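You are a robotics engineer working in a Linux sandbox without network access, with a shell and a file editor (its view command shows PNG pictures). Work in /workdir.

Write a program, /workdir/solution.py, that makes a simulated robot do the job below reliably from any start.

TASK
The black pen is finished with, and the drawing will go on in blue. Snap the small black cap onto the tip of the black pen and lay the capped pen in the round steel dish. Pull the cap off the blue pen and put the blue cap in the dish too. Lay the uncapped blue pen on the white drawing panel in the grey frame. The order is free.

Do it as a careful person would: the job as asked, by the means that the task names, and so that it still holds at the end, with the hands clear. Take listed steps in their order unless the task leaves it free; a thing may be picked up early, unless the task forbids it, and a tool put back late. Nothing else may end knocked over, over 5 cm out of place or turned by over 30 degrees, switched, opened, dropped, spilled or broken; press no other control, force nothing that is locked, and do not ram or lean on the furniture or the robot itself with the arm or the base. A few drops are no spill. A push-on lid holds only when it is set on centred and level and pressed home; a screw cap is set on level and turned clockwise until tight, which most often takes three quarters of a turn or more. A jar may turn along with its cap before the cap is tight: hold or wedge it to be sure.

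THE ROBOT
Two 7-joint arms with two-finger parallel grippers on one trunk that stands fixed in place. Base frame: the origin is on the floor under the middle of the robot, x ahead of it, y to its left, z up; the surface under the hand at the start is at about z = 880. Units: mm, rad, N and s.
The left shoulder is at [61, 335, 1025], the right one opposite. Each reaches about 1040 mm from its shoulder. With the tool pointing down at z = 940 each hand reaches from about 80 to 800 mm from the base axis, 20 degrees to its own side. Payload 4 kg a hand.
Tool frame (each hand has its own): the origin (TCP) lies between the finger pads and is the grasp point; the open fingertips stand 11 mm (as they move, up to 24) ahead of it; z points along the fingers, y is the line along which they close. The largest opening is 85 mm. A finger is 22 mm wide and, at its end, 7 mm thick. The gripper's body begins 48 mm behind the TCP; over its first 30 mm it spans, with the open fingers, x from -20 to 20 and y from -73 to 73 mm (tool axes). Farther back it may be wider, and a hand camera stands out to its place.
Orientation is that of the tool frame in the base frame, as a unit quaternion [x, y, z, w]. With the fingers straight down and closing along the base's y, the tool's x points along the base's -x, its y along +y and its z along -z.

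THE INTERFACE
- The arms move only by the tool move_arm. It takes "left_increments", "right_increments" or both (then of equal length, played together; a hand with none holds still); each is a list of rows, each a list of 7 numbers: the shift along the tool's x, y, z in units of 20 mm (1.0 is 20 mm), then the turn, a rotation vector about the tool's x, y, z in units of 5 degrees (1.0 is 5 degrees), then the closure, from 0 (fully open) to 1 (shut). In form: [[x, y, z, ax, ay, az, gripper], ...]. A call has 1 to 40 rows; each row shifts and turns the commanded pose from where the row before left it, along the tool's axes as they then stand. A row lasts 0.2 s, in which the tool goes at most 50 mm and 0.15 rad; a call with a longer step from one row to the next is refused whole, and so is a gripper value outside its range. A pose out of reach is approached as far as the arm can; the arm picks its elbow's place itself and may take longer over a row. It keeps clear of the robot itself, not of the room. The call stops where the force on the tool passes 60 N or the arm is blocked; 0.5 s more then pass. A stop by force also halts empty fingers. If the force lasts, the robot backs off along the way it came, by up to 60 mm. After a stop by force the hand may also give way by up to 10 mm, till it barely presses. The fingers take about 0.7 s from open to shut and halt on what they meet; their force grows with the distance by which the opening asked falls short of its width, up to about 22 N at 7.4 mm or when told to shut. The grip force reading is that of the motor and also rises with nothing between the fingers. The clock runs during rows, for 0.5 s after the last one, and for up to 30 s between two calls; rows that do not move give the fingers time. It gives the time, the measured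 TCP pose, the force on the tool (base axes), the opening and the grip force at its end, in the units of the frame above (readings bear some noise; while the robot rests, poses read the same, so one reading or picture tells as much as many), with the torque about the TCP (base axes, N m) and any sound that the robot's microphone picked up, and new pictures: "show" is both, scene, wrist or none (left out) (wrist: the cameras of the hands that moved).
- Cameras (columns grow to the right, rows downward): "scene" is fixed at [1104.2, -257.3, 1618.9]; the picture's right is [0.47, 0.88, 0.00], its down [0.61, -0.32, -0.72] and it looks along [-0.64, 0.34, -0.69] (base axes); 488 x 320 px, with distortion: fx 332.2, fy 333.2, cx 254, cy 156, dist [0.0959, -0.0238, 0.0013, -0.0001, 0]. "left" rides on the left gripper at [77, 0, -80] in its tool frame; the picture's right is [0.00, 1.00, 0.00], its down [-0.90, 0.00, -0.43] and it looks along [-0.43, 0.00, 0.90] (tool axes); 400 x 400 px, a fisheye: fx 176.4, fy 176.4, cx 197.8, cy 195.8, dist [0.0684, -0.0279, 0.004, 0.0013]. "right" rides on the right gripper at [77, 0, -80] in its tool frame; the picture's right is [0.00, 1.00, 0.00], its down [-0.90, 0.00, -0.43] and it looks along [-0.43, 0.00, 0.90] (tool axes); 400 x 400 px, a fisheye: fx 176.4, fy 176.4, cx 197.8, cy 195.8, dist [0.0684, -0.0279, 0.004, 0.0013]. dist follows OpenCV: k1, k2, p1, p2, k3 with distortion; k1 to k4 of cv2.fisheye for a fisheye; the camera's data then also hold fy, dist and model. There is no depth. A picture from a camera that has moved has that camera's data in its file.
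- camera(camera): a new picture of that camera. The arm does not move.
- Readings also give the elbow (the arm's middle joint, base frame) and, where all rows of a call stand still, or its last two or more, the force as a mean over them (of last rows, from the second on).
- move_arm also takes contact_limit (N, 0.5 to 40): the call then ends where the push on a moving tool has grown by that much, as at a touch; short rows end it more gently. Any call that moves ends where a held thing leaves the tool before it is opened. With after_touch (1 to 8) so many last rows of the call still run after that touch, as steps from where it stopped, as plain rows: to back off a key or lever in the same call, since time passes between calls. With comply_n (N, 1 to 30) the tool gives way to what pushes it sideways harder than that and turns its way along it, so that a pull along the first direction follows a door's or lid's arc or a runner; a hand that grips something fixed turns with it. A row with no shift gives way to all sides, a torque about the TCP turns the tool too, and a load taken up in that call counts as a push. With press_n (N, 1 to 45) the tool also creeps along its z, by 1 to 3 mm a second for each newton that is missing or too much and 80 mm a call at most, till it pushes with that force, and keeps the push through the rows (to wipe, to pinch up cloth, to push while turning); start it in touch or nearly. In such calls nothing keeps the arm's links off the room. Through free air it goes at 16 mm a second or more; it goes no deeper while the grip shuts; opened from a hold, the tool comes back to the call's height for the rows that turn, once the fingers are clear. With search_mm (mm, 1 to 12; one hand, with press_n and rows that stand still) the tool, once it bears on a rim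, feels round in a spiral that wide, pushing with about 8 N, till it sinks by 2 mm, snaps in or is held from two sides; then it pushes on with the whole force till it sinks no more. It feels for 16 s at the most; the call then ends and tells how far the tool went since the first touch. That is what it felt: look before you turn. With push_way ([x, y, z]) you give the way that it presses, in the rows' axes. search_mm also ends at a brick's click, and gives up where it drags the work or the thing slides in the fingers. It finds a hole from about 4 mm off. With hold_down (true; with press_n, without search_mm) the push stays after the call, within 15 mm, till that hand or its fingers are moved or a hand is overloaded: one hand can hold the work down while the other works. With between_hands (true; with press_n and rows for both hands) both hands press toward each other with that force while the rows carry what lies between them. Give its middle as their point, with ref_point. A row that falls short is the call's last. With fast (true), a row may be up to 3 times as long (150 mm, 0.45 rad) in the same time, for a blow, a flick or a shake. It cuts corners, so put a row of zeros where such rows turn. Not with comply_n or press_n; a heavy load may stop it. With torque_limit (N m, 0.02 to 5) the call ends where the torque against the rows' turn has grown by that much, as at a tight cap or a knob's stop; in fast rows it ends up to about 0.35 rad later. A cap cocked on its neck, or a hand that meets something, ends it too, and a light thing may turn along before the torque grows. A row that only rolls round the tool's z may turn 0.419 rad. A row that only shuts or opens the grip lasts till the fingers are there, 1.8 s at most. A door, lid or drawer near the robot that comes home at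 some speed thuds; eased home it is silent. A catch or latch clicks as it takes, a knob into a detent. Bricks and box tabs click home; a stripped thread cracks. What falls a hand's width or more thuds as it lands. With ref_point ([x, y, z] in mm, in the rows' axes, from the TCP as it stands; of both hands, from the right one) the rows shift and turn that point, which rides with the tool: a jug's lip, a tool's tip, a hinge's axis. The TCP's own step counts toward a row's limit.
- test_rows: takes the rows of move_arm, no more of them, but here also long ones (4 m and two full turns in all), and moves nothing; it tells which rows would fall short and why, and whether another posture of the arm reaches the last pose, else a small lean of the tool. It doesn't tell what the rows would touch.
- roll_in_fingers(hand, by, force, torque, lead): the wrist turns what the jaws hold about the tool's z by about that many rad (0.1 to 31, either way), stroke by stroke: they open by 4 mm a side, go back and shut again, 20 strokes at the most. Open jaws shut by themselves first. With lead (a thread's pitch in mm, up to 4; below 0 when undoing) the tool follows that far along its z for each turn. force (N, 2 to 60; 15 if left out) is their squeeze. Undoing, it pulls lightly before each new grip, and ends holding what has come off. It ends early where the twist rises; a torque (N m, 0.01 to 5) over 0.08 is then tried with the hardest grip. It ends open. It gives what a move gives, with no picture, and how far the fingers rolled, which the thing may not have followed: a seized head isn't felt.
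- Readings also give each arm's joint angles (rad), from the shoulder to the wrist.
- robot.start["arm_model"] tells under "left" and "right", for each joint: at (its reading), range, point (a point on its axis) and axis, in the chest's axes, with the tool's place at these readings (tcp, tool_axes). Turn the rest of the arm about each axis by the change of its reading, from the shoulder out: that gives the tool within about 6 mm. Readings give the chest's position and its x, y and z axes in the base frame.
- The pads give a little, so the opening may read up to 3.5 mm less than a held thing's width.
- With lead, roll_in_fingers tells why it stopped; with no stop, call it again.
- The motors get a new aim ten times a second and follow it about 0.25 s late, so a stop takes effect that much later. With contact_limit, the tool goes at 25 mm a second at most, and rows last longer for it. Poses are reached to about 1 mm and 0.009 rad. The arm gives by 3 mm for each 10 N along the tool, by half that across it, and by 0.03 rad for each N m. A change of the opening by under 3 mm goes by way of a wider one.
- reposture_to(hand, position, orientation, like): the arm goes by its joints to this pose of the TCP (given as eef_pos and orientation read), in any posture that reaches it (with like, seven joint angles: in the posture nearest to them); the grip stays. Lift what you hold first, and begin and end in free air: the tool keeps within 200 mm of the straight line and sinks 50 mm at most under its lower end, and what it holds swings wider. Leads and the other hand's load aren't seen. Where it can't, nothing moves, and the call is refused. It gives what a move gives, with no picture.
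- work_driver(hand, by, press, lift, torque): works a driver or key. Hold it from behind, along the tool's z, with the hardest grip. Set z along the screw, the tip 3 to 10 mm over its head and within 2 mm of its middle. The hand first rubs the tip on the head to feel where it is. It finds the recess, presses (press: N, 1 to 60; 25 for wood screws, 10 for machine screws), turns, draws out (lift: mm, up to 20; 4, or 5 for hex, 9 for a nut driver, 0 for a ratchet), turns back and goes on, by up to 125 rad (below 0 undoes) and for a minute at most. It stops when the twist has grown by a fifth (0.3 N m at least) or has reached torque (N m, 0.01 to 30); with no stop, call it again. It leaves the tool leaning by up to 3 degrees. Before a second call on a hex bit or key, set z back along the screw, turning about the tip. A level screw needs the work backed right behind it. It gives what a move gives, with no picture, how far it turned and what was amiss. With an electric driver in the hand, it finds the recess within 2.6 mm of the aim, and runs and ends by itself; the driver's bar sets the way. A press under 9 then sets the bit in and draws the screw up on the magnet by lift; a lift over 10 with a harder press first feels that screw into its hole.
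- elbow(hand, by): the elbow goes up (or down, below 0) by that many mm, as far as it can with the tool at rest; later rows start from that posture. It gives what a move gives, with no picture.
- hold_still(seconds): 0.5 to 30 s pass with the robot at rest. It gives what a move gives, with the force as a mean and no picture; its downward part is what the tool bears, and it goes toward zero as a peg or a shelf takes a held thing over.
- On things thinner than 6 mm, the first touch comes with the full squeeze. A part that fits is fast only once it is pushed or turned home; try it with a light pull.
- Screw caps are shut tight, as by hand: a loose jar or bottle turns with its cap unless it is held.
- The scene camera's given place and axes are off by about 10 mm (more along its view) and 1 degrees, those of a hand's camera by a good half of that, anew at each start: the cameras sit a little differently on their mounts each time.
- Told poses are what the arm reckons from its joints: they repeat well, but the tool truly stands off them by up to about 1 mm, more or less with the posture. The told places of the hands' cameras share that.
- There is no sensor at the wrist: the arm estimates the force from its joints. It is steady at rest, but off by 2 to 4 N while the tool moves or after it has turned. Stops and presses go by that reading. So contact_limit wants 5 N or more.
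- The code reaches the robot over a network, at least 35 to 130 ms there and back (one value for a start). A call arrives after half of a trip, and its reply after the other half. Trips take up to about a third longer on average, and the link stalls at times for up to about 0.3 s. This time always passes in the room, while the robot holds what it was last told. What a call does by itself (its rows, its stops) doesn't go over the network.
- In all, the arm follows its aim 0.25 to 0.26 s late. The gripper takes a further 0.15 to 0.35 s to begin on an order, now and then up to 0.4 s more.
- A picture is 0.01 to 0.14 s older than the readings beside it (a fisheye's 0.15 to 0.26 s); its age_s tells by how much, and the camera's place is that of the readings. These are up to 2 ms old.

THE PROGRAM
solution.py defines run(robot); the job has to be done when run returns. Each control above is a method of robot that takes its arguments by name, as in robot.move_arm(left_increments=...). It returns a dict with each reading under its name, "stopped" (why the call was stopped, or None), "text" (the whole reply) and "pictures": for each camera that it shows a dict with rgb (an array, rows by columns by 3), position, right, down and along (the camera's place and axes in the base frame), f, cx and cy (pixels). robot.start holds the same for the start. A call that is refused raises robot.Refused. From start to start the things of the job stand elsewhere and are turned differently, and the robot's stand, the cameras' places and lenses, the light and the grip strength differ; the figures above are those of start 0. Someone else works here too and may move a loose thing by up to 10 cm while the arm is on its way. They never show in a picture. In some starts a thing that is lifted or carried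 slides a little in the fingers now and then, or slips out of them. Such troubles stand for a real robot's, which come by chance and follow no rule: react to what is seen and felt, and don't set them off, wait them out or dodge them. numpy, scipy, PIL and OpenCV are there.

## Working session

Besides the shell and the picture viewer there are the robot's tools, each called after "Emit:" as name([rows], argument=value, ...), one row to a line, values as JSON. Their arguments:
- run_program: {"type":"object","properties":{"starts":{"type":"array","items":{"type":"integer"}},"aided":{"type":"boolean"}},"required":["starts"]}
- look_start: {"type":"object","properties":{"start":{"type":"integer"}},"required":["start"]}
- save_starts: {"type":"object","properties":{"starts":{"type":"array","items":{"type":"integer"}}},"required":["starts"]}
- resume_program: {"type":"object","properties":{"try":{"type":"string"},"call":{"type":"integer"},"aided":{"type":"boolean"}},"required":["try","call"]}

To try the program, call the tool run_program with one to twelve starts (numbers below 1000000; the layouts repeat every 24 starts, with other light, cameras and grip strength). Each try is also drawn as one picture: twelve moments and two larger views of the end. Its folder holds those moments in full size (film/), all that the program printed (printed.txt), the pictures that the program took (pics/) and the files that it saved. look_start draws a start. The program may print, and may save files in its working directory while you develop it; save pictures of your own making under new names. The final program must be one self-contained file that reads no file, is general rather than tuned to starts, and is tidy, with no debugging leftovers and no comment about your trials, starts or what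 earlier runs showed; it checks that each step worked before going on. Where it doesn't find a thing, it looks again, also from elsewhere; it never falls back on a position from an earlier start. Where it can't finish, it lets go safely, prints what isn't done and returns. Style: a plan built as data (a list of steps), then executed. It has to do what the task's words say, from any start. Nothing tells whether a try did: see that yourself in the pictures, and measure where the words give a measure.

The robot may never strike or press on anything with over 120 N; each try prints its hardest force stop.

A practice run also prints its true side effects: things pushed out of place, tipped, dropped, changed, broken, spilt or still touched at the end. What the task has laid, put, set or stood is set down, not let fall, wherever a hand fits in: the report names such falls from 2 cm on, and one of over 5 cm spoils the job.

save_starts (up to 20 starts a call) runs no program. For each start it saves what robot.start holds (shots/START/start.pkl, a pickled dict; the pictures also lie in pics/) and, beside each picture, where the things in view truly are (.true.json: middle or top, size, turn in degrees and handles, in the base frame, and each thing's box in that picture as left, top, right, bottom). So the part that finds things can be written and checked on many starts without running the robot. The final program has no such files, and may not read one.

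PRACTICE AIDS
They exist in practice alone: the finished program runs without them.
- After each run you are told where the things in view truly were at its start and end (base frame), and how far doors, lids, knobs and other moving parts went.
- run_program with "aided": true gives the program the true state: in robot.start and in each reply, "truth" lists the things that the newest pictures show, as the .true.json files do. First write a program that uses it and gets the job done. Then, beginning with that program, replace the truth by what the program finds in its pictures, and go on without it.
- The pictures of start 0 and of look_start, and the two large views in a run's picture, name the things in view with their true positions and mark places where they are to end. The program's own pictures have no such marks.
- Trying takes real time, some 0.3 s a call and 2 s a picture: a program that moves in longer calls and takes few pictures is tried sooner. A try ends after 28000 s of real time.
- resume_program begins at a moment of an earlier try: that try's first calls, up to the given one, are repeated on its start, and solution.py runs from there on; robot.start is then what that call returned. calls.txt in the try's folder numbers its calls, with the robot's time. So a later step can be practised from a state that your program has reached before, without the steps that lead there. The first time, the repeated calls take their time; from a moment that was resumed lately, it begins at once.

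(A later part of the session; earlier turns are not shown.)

Emit:
run_program(starts=[240,241,242,243,244,245,246,247,248,249,250,251])

```text
start 240: the program ran to its end; ended at 259 s after 181 calls; force stops 0; side effects: none; picture: runs/027_start240/film.png
truly, at the start (base frame, mm): pen middle [559.0, 99.0, 885.0], turned -90.0 degrees; steel parts dish middle [477.0, 511.0, 901.0], turned 174.0 degrees; pen middle [558.0, -150.0, 886.0], turned -90.0 degrees; white drawing panel top [798.0, 174.0, 885.0], turned -90.0 degrees; pen cap middle [500.0, -31.0, 893.0], turned -90.0 degrees; pen cap middle [621.0, -151.0, 885.0], turned -90.0 degrees; main switch middle [356.0, -120.0, 785.0], turned to 90.0 degrees (shut 0.0, open 90.0); light knob middle [355.0, -220.0, 785.0], turned to 90.0 degrees (shut 0.0, open 90.0); wavy front clamp lever middle [691.0, 365.0, 894.0], turned to -0.0 degrees (shut 0.0, open 90.0); wavy contour stand middle [719.0, 396.0, 1019.0], turned -135.0 degrees
truly, at the end (base frame, mm): pen middle [476.0, 525.0, 915.0], turned -40.0 degrees; steel parts dish middle [477.0, 511.0, 901.0], turned 174.0 degrees; pen middle [800.0, 145.0, 890.0], turned -55.0 degrees; white drawing panel top [798.0, 174.0, 885.0], turned -90.0 degrees; pen cap middle [476.0, 464.0, 902.0], turned 179.0 degrees; pen cap middle [444.0, 515.0, 899.0], turned -90.0 degrees; wavy front clamp lever middle [691.0, 365.0, 894.0], turned to -0.0 degrees (shut 0.0, open 90.0); wavy contour stand middle [719.0, 396.0, 1019.0], turned -135.0 degrees; pen cap middle [730.0, -373.0, 893.0], turned -70.0 degrees; ruler middle [672.0, -478.0, 882.0], turned -88.0 degrees; wavy rear clamp lever middle [741.0, 415.0, 894.0], turned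 to -0.0 degrees (shut 0.0, open 90.0)
truly, parts that move: main switch turns from 0 (shut) to 90 (open) degrees: 90 at the start, 90 to 90 on the way, 90 at the end; light knob turns from 0 (shut) to 90 (open) degrees: 90 at the start, 90 to 90 on the way, 90 at the end; wavy front clamp lever turns from 0 (shut) to 90 (open) degrees: -0 at the start, -0 to -0 on the way, -0 at the end; wavy rear clamp lever turns from 0 (shut) to 90 (open) degrees: -0 at the start, -0 to -0 on the way, -0 at the end; emergency stop slides from 0 (shut) to 8 (open) mm: 0 at the start, 0 to 0 on the way, 0 at the end; spiral front clamp lever turns from 0 (shut) to 90 (open) degrees: -0 at the start, -0 to -0 on the way, -0 at the end; spiral rear clamp lever turns from 0 (shut) to 90 (open) degrees: -0 at the start, -0 to -0 on the way, -0 at the end
pick up the black pen: the black pen is no longer where it was seen
The job is done.

start 241: the program ran to its end; ended at 250 s after 180 calls; force stops 0; side effects: none; picture: runs/027_start241/film.png
truly, at the start (base frame, mm): pen middle [459.0, 99.0, 885.0], turned -90.0 degrees; steel parts dish middle [306.0, 217.0, 901.0], turned -108.0 degrees; pen middle [458.0, -150.0, 886.0], turned -90.0 degrees; white drawing panel top [698.0, 174.0, 885.0], turned -90.0 degrees; wavy contour stand middle [619.0, 396.0, 1019.0], turned -135.0 degrees; wavy front clamp lever middle [591.0, 365.0, 894.0], turned to -0.0 degrees (shut 0.0, open 90.0); pen cap middle [400.0, -31.0, 893.0], turned -90.0 degrees; wavy rear clamp lever middle [641.0, 415.0, 894.0], turned to -0.0 degrees (shut 0.0, open 90.0); pen cap middle [521.0, -151.0, 885.0], turned -90.0 degrees; spiral contour stand middle [719.0, 446.0,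 1029.0], turned -135.0 degrees; spiral front clamp lever middle [691.0, 415.0, 894.0], turned to -0.0 degrees (shut 0.0, open 90.0); drawing frame middle [700.0, 175.0, 883.0], turned -90.0 degrees; white drawing panel middle [698.0, 167.0, 884.0], turned -90.0 degrees; pen middle [709.0, 267.0, 894.0], turned 107.0 degrees; spiral rear clamp lever middle [741.0, 465.0, 894.0], turned to -0.0 degrees (shut 0.0, open 90.0)
truly, at the end (base frame, mm): pen middle [306.0, 231.0, 915.0], turned 167.0 degrees; steel parts dish middle [306.0, 217.0, 901.0], turned -108.0 degrees; pen middle [701.0, 135.0, 890.0], turned -52.0 degrees; white drawing panel top [698.0, 174.0, 885.0], turned -90.0 degrees; pen cap middle [305.0, 171.0, 902.0], turned 179.0 degrees; pen cap middle [272.0, 220.0, 899.0], turned -90.0 degrees; wavy front clamp lever middle [591.0, 365.0, 894.0], turned to -0.0 degrees (shut 0.0, open 90.0); wavy contour stand middle [619.0, 396.0, 1019.0], turned -135.0 degrees; pen cap middle [630.0, -373.0, 893.0], turned -70.0 degrees; white drawing panel middle [698.0, 168.0, 884.0], turned -90.0 degrees; wavy rear clamp lever middle [641.0, 415.0, 894.0], turned to -0.0 degrees (shut 0.0, open 90.0); drawing frame middle [700.0, 175.0, 883.0], turned -90.0 degrees; ruler middle [572.0, -478.0, 882.0], turned -88.0 degrees; pen middle [709.0, 267.0, 894.0], turned 107.0 degrees; spiral front clamp lever middle [691.0, 415.0, 894.0], turned to -0.0 degrees (shut 0.0, open 90.0); spiral contour stand middle [719.0, 446.0, 1029.0], turned -135.0 degrees
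truly, parts that move: wavy front clamp lever turns from 0 (shut) to 90 (open) degrees: -0 at the start, -0 to -0 on the way, -0 at the end; wavy rear clamp lever turns from 0 (shut) to 90 (open) degrees: -0 at the start, -0 to -0 on the way, -0 at the end; spiral front clamp lever turns from 0 (shut) to 90 (open) degrees: -0 at the start, -0 to -0 on the way, -0 at the end; spiral rear clamp lever turns from 0 (shut) to 90 (open) degrees: -0 at the start, -0 to -0 on the way, -0 at the end
lay the blue pen on the drawing panel: the blue pen slipped out of the fingers
The job is done.

start 242: the program ran to its end; ended at 257 s after 188 calls; force stops 0; side effects: none; picture: runs/027_start242/film.png
truly, at the start (base frame, mm): pen middle [509.0, 49.0, 885.0], turned -90.0 degrees; steel parts dish middle [429.0, 317.0, 901.0], turned -164.0 degrees; pen middle [508.0, -200.0, 886.0], turned -90.0 degrees; white drawing panel top [748.0, 124.0, 885.0], turned -90.0 degrees; pen cap middle [450.0, -81.0, 893.0], turned -90.0 degrees; pen cap middle [571.0, -201.0, 885.0], turned -90.0 degrees; wavy front clamp lever middle [641.0, 315.0, 894.0], turned to -0.0 degrees (shut 0.0, open 90.0); wavy contour stand middle [669.0, 346.0, 1019.0], turned -135.0 degrees; wavy rear clamp lever middle [691.0, 365.0, 894.0], turned to -0.0 degrees (shut 0.0, open 90.0); spiral contour stand middle [769.0, 396.0, 1029.0], turned -135.0 degrees; spiral front clamp lever middle [741.0, 365.0, 894.0], turned to -0.0 degrees (shut 0.0, open 90.0)
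truly, at the end (base frame, mm): pen middle [428.0, 332.0, 915.0], turned 160.0 degrees; steel parts dish middle [429.0, 317.0, 901.0], turned -164.0 degrees; pen middle [750.0, 85.0, 890.0], turned -56.0 degrees; white drawing panel top [748.0, 124.0, 885.0], turned -90.0 degrees; pen cap middle [427.0, 271.0, 902.0], turned 175.0 degrees; pen cap middle [394.0, 320.0, 899.0], turned -90.0 degrees; wavy front clamp lever middle [641.0, 315.0, 894.0], turned to -0.0 degrees (shut 0.0, open 90.0); wavy contour stand middle [669.0, 346.0, 1019.0], turned -135.0 degrees; wavy rear clamp lever middle [691.0, 365.0, 894.0], turned to -0.0 degrees (shut 0.0, open 90.0); pen cap middle [680.0, -423.0, 893.0], turned -70.0 degrees; white drawing panel middle [748.0, 117.0, 884.0], turned -90.0 degrees; drawing frame middle [750.0, 125.0, 883.0], turned -90.0 degrees; spiral front clamp lever middle [741.0, 365.0, 894.0], turned to -0.0 degrees (shut 0.0, open 90.0); spiral contour stand middle [769.0, 396.0, 1029.0], turned -135.0 degrees; ruler middle [622.0, -528.0, 882.0], turned -88.0 degrees; pen middle [759.0, 217.0, 894.0], turned 107.0 degrees
truly, parts that move: wavy front clamp lever turns from 0 (shut) to 90 (open) degrees: -0 at the start, -0 to -0 on the way, -0 at the end; wavy rear clamp lever turns from 0 (shut) to 90 (open) degrees: -0 at the start, -0 to -0 on the way, -0 at the end; spiral front clamp lever turns from 0 (shut) to 90 (open) degrees: -0 at the start, -0 to -0 on the way, -0 at the end; spiral rear clamp lever turns from 0 (shut) to 90 (open) degrees: -0 at the start, -0 to -0 on the way, -0 at the end
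pick up the black pen: the black pen is no longer where it was seen
The job is done.

start 243: the program ran to its end; ended at 237 s after 170 calls; force stops 0; side effects: none; picture: runs/027_start243/film.png
truly, at the start (base frame, mm): pen middle [508.0, -1.0, 885.0], turned -90.0 degrees; steel parts dish middle [476.0, 432.0, 901.0], turned 76.0 degrees; pen middle [508.0, -250.0, 886.0], turned -90.0 degrees; white drawing panel top [748.0, 74.0, 885.0], turned -90.0 degrees; pen cap middle [450.0, -131.0, 893.0], turned -90.0 degrees; pen cap middle [571.0, -251.0, 885.0], turned -90.0 degrees; wavy front clamp lever middle [641.0, 265.0, 894.0], turned to -0.0 degrees (shut 0.0, open 90.0); wavy contour stand middle [669.0, 296.0, 1019.0], turned -135.0 degrees
truly, at the end (base frame, mm): pen middle [476.0, 447.0, 916.0], turned 168.0 degrees; steel parts dish middle [476.0, 432.0, 901.0], turned 76.0 degrees; pen middle [751.0, 36.0, 890.0], turned -59.0 degrees; white drawing panel top [748.0, 74.0, 885.0], turned -90.0 degrees; pen cap middle [475.0, 386.0, 902.0], turned 180.0 degrees; pen cap middle [443.0, 436.0, 899.0], turned -90.0 degrees; wavy front clamp lever middle [641.0, 265.0, 894.0], turned to -0.0 degrees (shut 0.0, open 90.0); wavy contour stand middle [669.0, 296.0, 1019.0], turned -135.0 degrees; wavy rear clamp lever middle [691.0, 315.0, 894.0], turned to -0.0 degrees (shut 0.0, open 90.0); spiral contour stand middle [769.0, 346.0, 1029.0], turned -135.0 degrees; spiral front clamp lever middle [741.0, 315.0, 894.0], turned to -0.0 degrees (shut 0.0, open 90.0); pen cap middle [680.0, -473.0, 893.0], turned -70.0 degrees; drawing frame middle [750.0, 75.0, 883.0], turned -90.0 degrees; white drawing panel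 middle [748.0, 67.0, 884.0], turned -90.0 degrees; pen middle [759.0, 167.0, 894.0], turned 107.0 degrees
truly, parts that move: wavy front clamp lever turns from 0 (shut) to 90 (open) degrees: -0 at the start, -0 to -0 on the way, -0 at the end; wavy rear clamp lever turns from 0 (shut) to 90 (open) degrees: -0 at the start, -0 to -0 on the way, -0 at the end; spiral front clamp lever turns from 0 (shut) to 90 (open) degrees: -0 at the start, -0 to -0 on the way, -0 at the end; spiral rear clamp lever turns from 0 (shut) to 90 (open) degrees: -0 at the start, -0 to -0 on the way, -0 at the end
The job is done.

start 244: the program ran to its end; ended at 255 s after 174 calls; force stops 0; side effects: none; picture: runs/027_start244/film.png
truly, at the start (base frame, mm): pen middle [559.0, 49.0, 885.0], turned -90.0 degrees; steel parts dish middle [471.0, 226.0, 901.0], turned 163.0 degrees; pen middle [558.0, -200.0, 886.0], turned -90.0 degrees; white drawing panel top [798.0, 124.0, 885.0], turned -90.0 degrees; pen cap middle [500.0, -81.0, 893.0], turned -90.0 degrees; wavy front clamp lever middle [691.0, 315.0, 894.0], turned to -0.0 degrees (shut 0.0, open 90.0); main switch middle [356.0, -170.0, 785.0], turned to 90.0 degrees (shut 0.0, open 90.0); wavy contour stand middle [719.0, 346.0, 1019.0], turned -135.0 degrees; pen cap middle [621.0, -201.0, 885.0], turned -90.0 degrees; light knob middle [355.0, -270.0, 785.0], turned to 90.0 degrees (shut 0.0, open 90.0); wavy rear clamp lever middle [741.0, 365.0, 894.0], turned to -0.0 degrees (shut 0.0, open 90.0)
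truly, at the end (base frame, mm): pen middle [471.0, 241.0, 915.0], turned 169.0 degrees; steel parts dish middle [471.0, 226.0, 901.0], turned 163.0 degrees; pen middle [801.0, 86.0, 890.0], turned -58.0 degrees; white drawing panel top [798.0, 124.0, 885.0], turned -90.0 degrees; pen cap middle [437.0, 229.0, 899.0], turned -90.0 degrees; pen cap middle [470.0, 180.0, 903.0], turned -170.0 degrees; wavy front clamp lever middle [691.0, 315.0, 894.0], turned to -0.0 degrees (shut 0.0, open 90.0); wavy contour stand middle [719.0, 346.0, 1019.0], turned -135.0 degrees; wavy rear clamp lever middle [741.0, 365.0, 894.0], turned to -0.0 degrees (shut 0.0, open 90.0); pen cap middle [730.0, -423.0, 893.0], turned -70.0 degrees
truly, parts that move: wavy front clamp lever turns from 0 (shut) to 90 (open) degrees: -0 at the start, -0 to -0 on the way, -0 at the end; main switch turns from 0 (shut) to 90 (open) degrees: 90 at the start, 90 to 90 on the way, 90 at the end; light knob turns from 0 (shut) to 90 (open) degrees: 90 at the start, 90 to 90 on the way, 90 at the end; wavy rear clamp lever turns from 0 (shut) to 90 (open) degrees: -0 at the start, -0 to -0 on the way, -0 at the end; spiral front clamp lever turns from 0 (shut) to 90 (open) degrees: -0 at the start, -0 to -0 on the way, -0 at the end; spiral rear clamp lever turns from 0 (shut) to 90 (open) degrees: -0 at the start, -0 to -0 on the way, -0 at the end
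The job is done.

start 245: the program ran to its end; ended at 248 s after 176 calls; force stops 0; side effects: none; picture: runs/027_start245/film.png
truly, at the start (base frame, mm): pen middle [508.0, -1.0, 885.0], turned -90.0 degrees; steel parts dish middle [383.0, 177.0, 901.0], turned -155.0 degrees; pen middle [508.0, -250.0, 886.0], turned -90.0 degrees; white drawing panel top [748.0, 74.0, 885.0], turned -90.0 degrees; pen cap middle [450.0, -131.0, 893.0], turned -90.0 degrees; pen cap middle [571.0, -251.0, 885.0], turned -90.0 degrees; wavy front clamp lever middle [641.0, 265.0, 894.0], turned to -0.0 degrees (shut 0.0, open 90.0); wavy contour stand middle [669.0, 296.0, 1019.0], turned -135.0 degrees; wavy rear clamp lever middle [691.0, 315.0, 894.0], turned to -0.0 degrees (shut 0.0, open 90.0); spiral contour stand middle [769.0, 346.0, 1029.0], turned -135.0 degrees; spiral front clamp lever middle [741.0, 315.0, 894.0], turned to -0.0 degrees (shut 0.0, open 90.0); drawing frame middle [750.0, 75.0, 883.0], turned -90.0 degrees; white drawing panel middle [748.0, 67.0, 884.0], turned -90.0 degrees; pen cap middle [680.0, -473.0, 893.0], turned -70.0 degrees; pen middle [759.0, 167.0, 894.0], turned 107.0 degrees
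truly, at the end (base frame, mm): pen middle [383.0, 192.0, 916.0], turned 168.0 degrees; steel parts dish middle [383.0, 177.0, 901.0], turned -155.0 degrees; pen middle [752.0, 37.0, 890.0], turned -59.0 degrees; white drawing panel top [748.0, 74.0, 885.0], turned -90.0 degrees; pen cap middle [349.0, 180.0, 899.0], turned -90.0 degrees; pen cap middle [382.0, 131.0, 902.0], turned -180.0 degrees; wavy front clamp lever middle [641.0, 265.0, 894.0], turned to -0.0 degrees (shut 0.0, open 90.0); wavy contour stand middle [669.0, 296.0, 1019.0], turned -135.0 degrees; wavy rear clamp lever middle [691.0, 315.0, 894.0], turned to -0.0 degrees (shut 0.0, open 90.0); spiral contour stand middle [769.0, 346.0, 1029.0], turned -135.0 degrees; spiral front clamp lever middle [741.0, 315.0, 894.0], turned to -0.0 degrees (shut 0.0, open 90.0); pen cap middle [680.0, -473.0, 893.0], turned -70.0 degrees; drawing frame middle [750.0, 75.0, 883.0], turned -90.0 degrees; white drawing panel middle [748.0, 67.0, 884.0], turned -90.0 degrees; pen middle [759.0, 167.0, 894.0], turned 107.0 degrees
truly, parts that move: wavy front clamp lever turns from 0 (shut) to 90 (open) degrees: -0 at the start, -0 to -0 on the way, -0 at the end; wavy rear clamp lever turns from 0 (shut) to 90 (open) degrees: -0 at the start, -0 to -0 on the way, -0 at the end; spiral front clamp lever turns from 0 (shut) to 90 (open) degrees: -0 at the start, -0 to -0 on the way, -0 at the end; spiral rear clamp lever turns from 0 (shut) to 90 (open) degrees: -0 at the start, -0 to -0 on the way, -0 at the end
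The job is done.

start 246: the program ran to its end; ended at 274 s after 176 calls; force stops 0; side effects: none; picture: runs/027_start246/film.png
truly, at the start (base frame, mm): pen middle [508.0, 0.0, 885.0], turned -90.0 degrees; steel parts dish middle [521.0, 116.0, 901.0], turned 161.0 degrees; pen middle [508.0, -250.0, 886.0], turned -90.0 degrees; white drawing panel top [748.0, 74.0, 885.0], turned -90.0 degrees; pen cap middle [450.0, -131.0, 893.0], turned -90.0 degrees; pen cap middle [571.0, -251.0, 885.0], turned -90.0 degrees; wavy front clamp lever middle [640.0, 265.0, 894.0], turned to -0.0 degrees (shut 0.0, open 90.0); wavy contour stand middle [669.0, 296.0, 1019.0], turned -135.0 degrees; wavy rear clamp lever middle [690.0, 315.0, 894.0], turned to -0.0 degrees (shut 0.0, open 90.0); white drawing panel middle [748.0, 68.0, 884.0], turned -90.0 degrees; drawing frame middle [750.0, 75.0, 883.0], turned -90.0 degrees; spiral front clamp lever middle [740.0, 315.0, 894.0], turned to -0.0 degrees (shut 0.0, open 90.0); spiral contour stand middle [769.0, 346.0, 1029.0], turned -135.0 degrees; pen middle [759.0, 167.0, 894.0], turned 107.0 degrees; pen cap middle [680.0, -473.0, 893.0], turned -70.0 degrees
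truly, at the end (base frame, mm): pen middle [522.0, 130.0, 915.0], turned 169.0 degrees; steel parts dish middle [521.0, 116.0, 901.0], turned 161.0 degrees; pen middle [750.0, 35.0, 890.0], turned -60.0 degrees; white drawing panel top [748.0, 74.0, 885.0], turned -90.0 degrees; pen cap middle [487.0, 118.0, 899.0], turned -90.0 degrees; pen cap middle [522.0, 69.0, 903.0], turned -168.0 degrees; wavy front clamp lever middle [640.0, 265.0, 894.0], turned to -0.0 degrees (shut 0.0, open 90.0); wavy contour stand middle [669.0, 296.0, 1019.0], turned -135.0 degrees; wavy rear clamp lever middle [690.0, 315.0, 894.0], turned to -0.0 degrees (shut 0.0, open 90.0); spiral contour stand middle [769.0, 346.0, 1029.0], turned -135.0 degrees; spiral front clamp lever middle [740.0, 315.0, 894.0], turned to -0.0 degrees (shut 0.0, open 90.0); pen cap middle [680.0, -473.0, 893.0], turned -70.0 degrees; drawing frame middle [750.0, 75.0, 883.0], turned -90.0 degrees; white drawing panel middle [748.0, 68.0, 884.0], turned -90.0 degrees; pen middle [759.0, 167.0, 894.0], turned 107.0 degrees
truly, parts that move: wavy front clamp lever turns from 0 (shut) to 90 (open) degrees: -0 at the start, -0 to -0 on the way, -0 at the end; wavy rear clamp lever turns from 0 (shut) to 90 (open) degrees: -0 at the start, -0 to -0 on the way, -0 at the end; spiral front clamp lever turns from 0 (shut) to 90 (open) degrees: -0 at the start, -0 to -0 on the way, -0 at the end; spiral rear clamp lever turns from 0 (shut) to 90 (open) degrees: -0 at the start, -0 to -0 on the way, -0 at the end
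The job is done.

start 247: the program ran to its end; ended at 235 s after 170 calls; force stops 0; side effects: none; picture: runs/027_start247/film.png
truly, at the start (base frame, mm): pen middle [508.0, 50.0, 885.0], turned -90.0 degrees; steel parts dish middle [365.0, 390.0, 901.0], turned -177.0 degrees; pen middle [508.0, -200.0, 886.0], turned -90.0 degrees; white drawing panel top [748.0, 124.0, 885.0], turned -90.0 degrees; pen cap middle [450.0, -81.0, 893.0], turned -90.0 degrees; pen cap middle [571.0, -201.0, 885.0], turned -90.0 degrees; pen cap middle [680.0, -423.0, 893.0], turned -70.0 degrees; wavy front clamp lever middle [640.0, 315.0, 894.0], turned to -0.0 degrees (shut 0.0, open 90.0); wavy contour stand middle [669.0, 346.0, 1019.0], turned -135.0 degrees
truly, at the end (base frame, mm): pen middle [365.0, 405.0, 915.0], turned 169.0 degrees; steel parts dish middle [365.0, 390.0, 901.0], turned -177.0 degrees; pen middle [751.0, 85.0, 890.0], turned -56.0 degrees; white drawing panel top [748.0, 124.0, 885.0], turned -90.0 degrees; pen cap middle [365.0, 344.0, 902.0], turned -180.0 degrees; pen cap middle [330.0, 392.0, 899.0], turned -90.0 degrees; wavy front clamp lever middle [640.0, 315.0, 894.0], turned to -0.0 degrees (shut 0.0, open 90.0); wavy contour stand middle [669.0, 346.0, 1019.0], turned -135.0 degrees; wavy rear clamp lever middle [690.0, 365.0, 894.0], turned to -0.0 degrees (shut 0.0, open 90.0); pen cap middle [680.0, -423.0, 893.0], turned -70.0 degrees; white drawing panel middle [748.0, 118.0, 884.0], turned -90.0 degrees; drawing frame middle [750.0, 125.0, 883.0], turned -90.0 degrees; spiral front clamp lever middle [740.0, 365.0, 894.0], turned to -0.0 degrees (shut 0.0, open 90.0); spiral contour stand middle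 [769.0, 396.0, 1029.0], turned -135.0 degrees; ruler middle [622.0, -528.0, 882.0], turned -88.0 degrees; pen middle [759.0, 217.0, 894.0], turned 107.0 degrees
truly, parts that move: wavy front clamp lever turns from 0 (shut) to 90 (open) degrees: -0 at the start, -0 to -0 on the way, -0 at the end; wavy rear clamp lever turns from 0 (shut) to 90 (open) degrees: -0 at the start, -0 to -0 on the way, -0 at the end; spiral front clamp lever turns from 0 (shut) to 90 (open) degrees: -0 at the start, -0 to -0 on the way, -0 at the end; spiral rear clamp lever turns from 0 (shut) to 90 (open) degrees: -0 at the start, -0 to -0 on the way, -0 at the end
The job is done.

start 248: the program ran to its end; ended at 261 s after 176 calls; force stops 0; side effects: none; picture: runs/027_start248/film.png
truly, at the start (base frame, mm): pen middle [509.0, 49.0, 885.0], turned -90.0 degrees; steel parts dish middle [387.0, 329.0, 901.0], turned -91.0 degrees; pen middle [508.0, -200.0, 886.0], turned -90.0 degrees; white drawing panel top [748.0, 124.0, 885.0], turned -90.0 degrees; pen cap middle [450.0, -81.0, 893.0], turned -90.0 degrees; wavy front clamp lever middle [641.0, 315.0, 894.0], turned to -0.0 degrees (shut 0.0, open 90.0); wavy contour stand middle [669.0, 346.0, 1019.0], turned -135.0 degrees; pen cap middle [571.0, -201.0, 885.0], turned -90.0 degrees; wavy rear clamp lever middle [691.0, 365.0, 894.0], turned to -0.0 degrees (shut 0.0, open 90.0); white drawing panel middle [748.0, 117.0, 884.0], turned -90.0 degrees; drawing frame middle [750.0, 125.0, 883.0], turned -90.0 degrees; spiral front clamp lever middle [741.0, 365.0, 894.0], turned to -0.0 degrees (shut 0.0, open 90.0); pen middle [759.0, 217.0, 894.0], turned 107.0 degrees; spiral contour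 stand middle [769.0, 396.0, 1029.0], turned -135.0 degrees
truly, at the end (base frame, mm): pen middle [387.0, 344.0, 915.0], turned 169.0 degrees; steel parts dish middle [387.0, 329.0, 901.0], turned -91.0 degrees; pen middle [752.0, 97.0, 891.0], turned -57.0 degrees; white drawing panel top [748.0, 124.0, 885.0], turned -90.0 degrees; pen cap middle [386.0, 283.0, 902.0], turned -180.0 degrees; pen cap middle [352.0, 329.0, 899.0], turned -88.0 degrees; wavy front clamp lever middle [641.0, 315.0, 894.0], turned to -0.0 degrees (shut 0.0, open 90.0); wavy contour stand middle [669.0, 346.0, 1019.0], turned -135.0 degrees; wavy rear clamp lever middle [691.0, 365.0, 894.0], turned to -0.0 degrees (shut 0.0, open 90.0); pen cap middle [680.0, -423.0, 893.0], turned -70.0 degrees; white drawing panel middle [748.0, 117.0, 884.0], turned -90.0 degrees; drawing frame middle [750.0, 125.0, 883.0], turned -90.0 degrees; spiral front clamp lever middle [741.0, 365.0, 894.0], turned to -0.0 degrees (shut 0.0, open 90.0); spiral contour stand middle [769.0, 396.0, 1029.0], turned -135.0 degrees; ruler middle [622.0, -528.0, 882.0], turned -88.0 degrees; pen middle [759.0, 217.0, 894.0], turned 107.0 degrees
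truly, parts that move: wavy front clamp lever turns from 0 (shut) to 90 (open) degrees: -0 at the start, -0 to -0 on the way, -0 at the end; wavy rear clamp lever turns from 0 (shut) to 90 (open) degrees: -0 at the start, -0 to -0 on the way, -0 at the end; spiral front clamp lever turns from 0 (shut) to 90 (open) degrees: -0 at the start, -0 to -0 on the way, -0 at the end; spiral rear clamp lever turns from 0 (shut) to 90 (open) degrees: -0 at the start, -0 to -0 on the way, -0 at the end
The job is done.

start 249: the program ran to its end; ended at 268 s after 178 calls; force stops 0; side effects: none; picture: runs/027_start249/film.png
truly, at the start (base frame, mm): pen middle [559.0, 49.0, 885.0], turned -90.0 degrees; steel parts dish middle [558.0, 267.0, 901.0], turned 78.0 degrees; pen middle [558.0, -200.0, 886.0], turned -90.0 degrees; white drawing panel top [798.0, 124.0, 885.0], turned -90.0 degrees; pen cap middle [500.0, -81.0, 893.0], turned -90.0 degrees; pen cap middle [621.0, -201.0, 885.0], turned -90.0 degrees; wavy front clamp lever middle [691.0, 315.0, 894.0], turned to -0.0 degrees (shut 0.0, open 90.0); wavy contour stand middle [719.0, 346.0, 1019.0], turned -135.0 degrees; wavy rear clamp lever middle [741.0, 365.0, 894.0], turned to -0.0 degrees (shut 0.0, open 90.0); spiral contour stand middle [819.0, 396.0, 1029.0], turned -135.0 degrees; spiral front clamp lever middle [791.0, 365.0, 894.0], turned to -0.0 degrees (shut 0.0, open 90.0); drawing frame middle [800.0, 125.0, 883.0], turned -90.0 degrees; white drawing panel middle [798.0, 117.0, 884.0], turned -90.0 degrees; pen middle [809.0, 217.0, 894.0], turned 107.0 degrees; pen cap middle [730.0, -423.0, 893.0], turned -70.0 degrees; spiral rear clamp lever middle [841.0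, 415.0, 894.0], turned to -0.0 degrees (shut 0.0, open 90.0)
truly, at the end (base frame, mm): pen middle [558.0, 281.0, 915.0], turned 12.0 degrees; steel parts dish middle [558.0, 267.0, 901.0], turned 78.0 degrees; pen middle [801.0, 88.0, 890.0], turned -58.0 degrees; white drawing panel top [798.0, 124.0, 885.0], turned -90.0 degrees; pen cap middle [523.0, 269.0, 899.0], turned -89.0 degrees; pen cap middle [557.0, 221.0, 902.0], turned 179.0 degrees; wavy front clamp lever middle [691.0, 315.0, 894.0], turned to -0.0 degrees (shut 0.0, open 90.0); wavy contour stand middle [719.0, 346.0, 1019.0], turned -135.0 degrees; wavy rear clamp lever middle [741.0, 365.0, 894.0], turned to -0.0 degrees (shut 0.0, open 90.0)
truly, parts that move: wavy front clamp lever turns from 0 (shut) to 90 (open) degrees: -0 at the start, -0 to -0 on the way, -0 at the end; wavy rear clamp lever turns from 0 (shut) to 90 (open) degrees: -0 at the start, -0 to -0 on the way, -0 at the end; spiral front clamp lever turns from 0 (shut) to 90 (open) degrees: -0 at the start, -0 to -0 on the way, -0 at the end; spiral rear clamp lever turns from 0 (shut) to 90 (open) degrees: -0 at the start, -0 to -0 on the way, -0 at the end
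The job is done.

start 250: the program ran to its end; ended at 248 s after 169 calls; force stops 0; side effects: none; picture: runs/027_start250/film.png
truly, at the start (base frame, mm): pen middle [509.0, 49.0, 885.0], turned -90.0 degrees; steel parts dish middle [402.0, 426.0, 901.0], turned 73.0 degrees; pen middle [508.0, -200.0, 886.0], turned -90.0 degrees; white drawing panel top [748.0, 124.0, 885.0], turned -90.0 degrees; pen cap middle [450.0, -81.0, 893.0], turned -90.0 degrees; wavy front clamp lever middle [641.0, 315.0, 894.0], turned to -0.0 degrees (shut 0.0, open 90.0); wavy contour stand middle [669.0, 346.0, 1019.0], turned -135.0 degrees; pen cap middle [571.0, -201.0, 885.0], turned -90.0 degrees; wavy rear clamp lever middle [691.0, 365.0, 894.0], turned to -0.0 degrees (shut 0.0, open 90.0); spiral contour stand middle [769.0, 396.0, 1029.0], turned -135.0 degrees; spiral front clamp lever middle [741.0, 365.0, 894.0], turned to -0.0 degrees (shut 0.0, open 90.0); drawing frame middle [750.0, 125.0, 883.0], turned -90.0 degrees; white drawing panel middle [748.0, 117.0, 884.0], turned -90.0 degrees; pen middle [759.0, 217.0, 894.0], turned 107.0 degrees
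truly, at the end (base frame, mm): pen middle [401.0, 442.0, 916.0], turned 168.0 degrees; steel parts dish middle [402.0, 426.0, 901.0], turned 73.0 degrees; pen middle [750.0, 85.0, 890.0], turned -56.0 degrees; white drawing panel top [748.0, 124.0, 885.0], turned -90.0 degrees; pen cap middle [401.0, 381.0, 903.0], turned -170.0 degrees; pen cap middle [366.0, 433.0, 899.0], turned -90.0 degrees; wavy front clamp lever middle [641.0, 315.0, 894.0], turned to -0.0 degrees (shut 0.0, open 90.0); wavy contour stand middle [669.0, 346.0, 1019.0], turned -135.0 degrees; wavy rear clamp lever middle [691.0, 365.0, 894.0], turned to -0.0 degrees (shut 0.0, open 90.0); pen cap middle [680.0, -423.0, 893.0], turned -70.0 degrees; white drawing panel middle [748.0, 117.0, 884.0], turned -90.0 degrees; drawing frame middle [750.0, 125.0, 883.0], turned -90.0 degrees; spiral front clamp lever middle [741.0, 365.0, 894.0], turned to -0.0 degrees (shut 0.0, open 90.0); spiral contour stand middle [769.0, 396.0, 1029.0], turned -135.0 degrees; ruler middle [622.0, -528.0, 882.0], turned -88.0 degrees; pen middle [759.0, 217.0, 894.0], turned 107.0 degrees
truly, parts that move: wavy front clamp lever turns from 0 (shut) to 90 (open) degrees: -0 at the start, -0 to -0 on the way, -0 at the end; wavy rear clamp lever turns from 0 (shut) to 90 (open) degrees: -0 at the start, -0 to -0 on the way, -0 at the end; spiral front clamp lever turns from 0 (shut) to 90 (open) degrees: -0 at the start, -0 to -0 on the way, -0 at the end; spiral rear clamp lever turns from 0 (shut) to 90 (open) degrees: -0 at the start, -0 to -0 on the way, -0 at the end
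The job is done.

start 251: the program ran to its end; ended at 237 s after 169 calls; force stops 0; side effects: none; picture: runs/027_start251/film.png
truly, at the start (base frame, mm): pen middle [509.0, 49.0, 885.0], turned -90.0 degrees; steel parts dish middle [438.0, 466.0, 901.0], turned -150.0 degrees; pen middle [508.0, -200.0, 886.0], turned -90.0 degrees; white drawing panel top [748.0, 124.0, 885.0], turned -90.0 degrees; pen cap middle [450.0, -81.0, 893.0], turned -90.0 degrees; wavy contour stand middle [669.0, 346.0, 1019.0], turned -135.0 degrees; wavy front clamp lever middle [641.0, 315.0, 894.0], turned to -0.0 degrees (shut 0.0, open 90.0); pen cap middle [571.0, -201.0, 885.0], turned -90.0 degrees; wavy rear clamp lever middle [691.0, 365.0, 894.0], turned to -0.0 degrees (shut 0.0, open 90.0); spiral contour stand middle [769.0, 396.0, 1029.0], turned -135.0 degrees; spiral front clamp lever middle [741.0, 365.0, 894.0], turned to -0.0 degrees (shut 0.0, open 90.0); drawing frame middle [750.0, 125.0, 883.0], turned -90.0 degrees; pen middle [759.0, 217.0, 894.0], turned 107.0 degrees; white drawing panel middle [748.0, 117.0, 884.0], turned -90.0 degrees; spiral rear clamp lever middle [791.0, 415.0, 894.0], turned to -0.0 degrees (shut 0.0, open 90.0); pen cap middle [680.0, -423.0, 893.0], turned -70.0 degrees
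truly, at the end (base frame, mm): pen middle [438.0, 481.0, 916.0], turned 168.0 degrees; steel parts dish middle [438.0, 466.0, 901.0], turned -150.0 degrees; pen middle [750.0, 85.0, 890.0], turned -56.0 degrees; white drawing panel top [748.0, 124.0, 885.0], turned -90.0 degrees; pen cap middle [437.0, 420.0, 902.0], turned 180.0 degrees; pen cap middle [403.0, 468.0, 899.0], turned -90.0 degrees; wavy front clamp lever middle [641.0, 315.0, 894.0], turned to -0.0 degrees (shut 0.0, open 90.0); wavy contour stand middle [669.0, 346.0, 1019.0], turned -135.0 degrees; wavy rear clamp lever middle [691.0, 365.0, 894.0], turned to -0.0 degrees (shut 0.0, open 90.0); pen cap middle [680.0, -423.0, 893.0], turned -70.0 degrees; white drawing panel middle [748.0, 117.0, 884.0], turned -90.0 degrees; drawing frame middle [750.0, 125.0, 883.0], turned -90.0 degrees; spiral front clamp lever middle [741.0, 365.0, 894.0], turned to -0.0 degrees (shut 0.0, open 90.0); spiral contour stand middle [769.0, 396.0, 1029.0], turned -135.0 degrees; ruler middle [622.0, -528.0, 882.0], turned -88.0 degrees; pen middle [759.0, 217.0, 894.0], turned 107.0 degrees
truly, parts that move: wavy front clamp lever turns from 0 (shut) to 90 (open) degrees: -0 at the start, -0 to -0 on the way, -0 at the end; wavy rear clamp lever turns from 0 (shut) to 90 (open) degrees: -0 at the start, -0 to -0 on the way, -0 at the end; spiral front clamp lever turns from 0 (shut) to 90 (open) degrees: -0 at the start, -0 to -0 on the way, -0 at the end; spiral rear clamp lever turns from 0 (shut) to 90 (open) degrees: -0 at the start, -0 to -0 on the way, -0 at the end
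The job is done.
```

View /workdir/runs/027_start241/film.png

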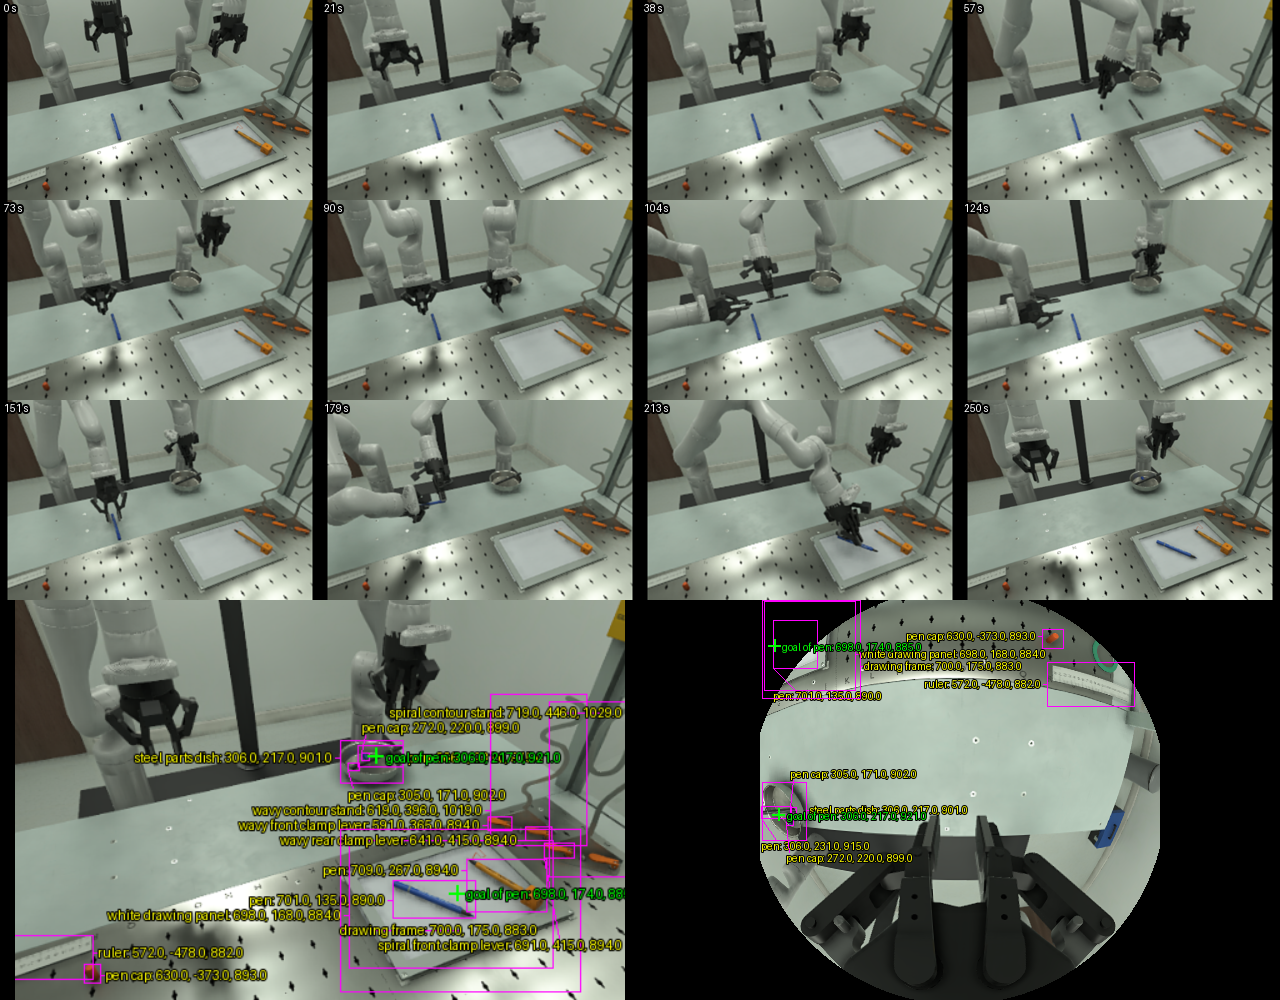

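```bash
cd /workdir && ls runs/027_start241 runs/027_start241/film && cat runs/027_start241/printed.txt && ls runs/027_start241/pics | grep png | tr '\n' ' ' && tail -n 70 runs/027_start241/calls.txt | cut -c1-220
```

```text
runs/027_start241:
calls.txt
film
film.png
pics
printed.txt
solution.py

runs/027_start241/film:
00_0s.png
01_21s.png
02_38s.png
03_57s.png
04_73s.png
05_90s.png
06_104s.png
07_124s.png
08_151s.png
09_179s.png
10_213s.png
11_250s.png
lay the blue pen on the drawing panel: the blue pen slipped out of the fingers
The job is done.
000_left.png 000_right.png 000_scene.png 019_left.png 023_right.png 028_right.png 033_left.png 038_right.png 044_right.png 048_right.png 062_left.png 067_left.png 078_left.png 084_right.png 086_left.png 091_right.png 093_left.png 105_left.png 110_left.png 112_left.png 121_left.png 127_right.png 132_right.png 142_right.png 151_left.png 158_left.png 163_left.png 172_left.png 176_right.png 182_right.png 191_right.png 196_right.png 200_left.png 202_left.png 204_left.png 209_right.png 111 153.2 s move_arm
112 156.6 s move_arm
113 157.7 s hold_still
114 158.4 s move_arm
115 159.6 s move_arm
116 160.9 s move_arm
117 162.1 s hold_still
118 162.1 s camera
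119 163.5 s move_arm
120 168.3 s move_arm
121 169.0 s move_arm
122 170.2 s move_arm
123 172.5 s move_arm
124 173.8 s move_arm
125 175.0 s hold_still
126 175.0 s camera
127 177.1 s move_arm
128 178.8 s move_arm
129 180.2 s move_arm
130 184.5 s move_arm
131 185.7 s hold_still
132 185.7 s camera
133 186.9 s move_arm
134 190.9 s move_arm
135 192.0 s hold_still
136 192.1 s camera
137 193.1 s move_arm
138 196.2 s move_arm
139 197.3 s hold_still
140 198.1 s move_arm
141 199.2 s move_arm
142 201.4 s move_arm
143 202.5 s hold_still
144 202.6 s camera
145 204.9 s move_arm
146 208.2 s move_arm
147 209.4 s hold_still
148 209.4 s camera
149 211.0 s move_arm
150 211.1 s test_rows
151 212.8 s move_arm
152 213.9 s hold_still
153 214.0 s camera
154 214.8 s move_arm
155 217.3 s move_arm
156 218.4 s hold_still
157 219.6 s move_arm
158 219.6 s test_rows
159 219.7 s test_rows
160 221.4 s move_arm
161 222.6 s hold_still
162 222.6 s camera
163 223.1 s test_rows
164 224.8 s move_arm
165 225.9 s hold_still
166 226.0 s camera
167 229.6 s move_arm
168 231.9 s move_arm
169 233.1 s hold_still
170 233.1 s camera
171 234.4 s hold_still
172 234.4 s camera
173 235.9 s hold_still
174 236.0 s camera
175 238.6 s move_arm
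176 241.8 s move_arm
177 242.9 s hold_still
178 243.0 s camera
179 247.2 s move_arm
180 249.5 s move_arm
```

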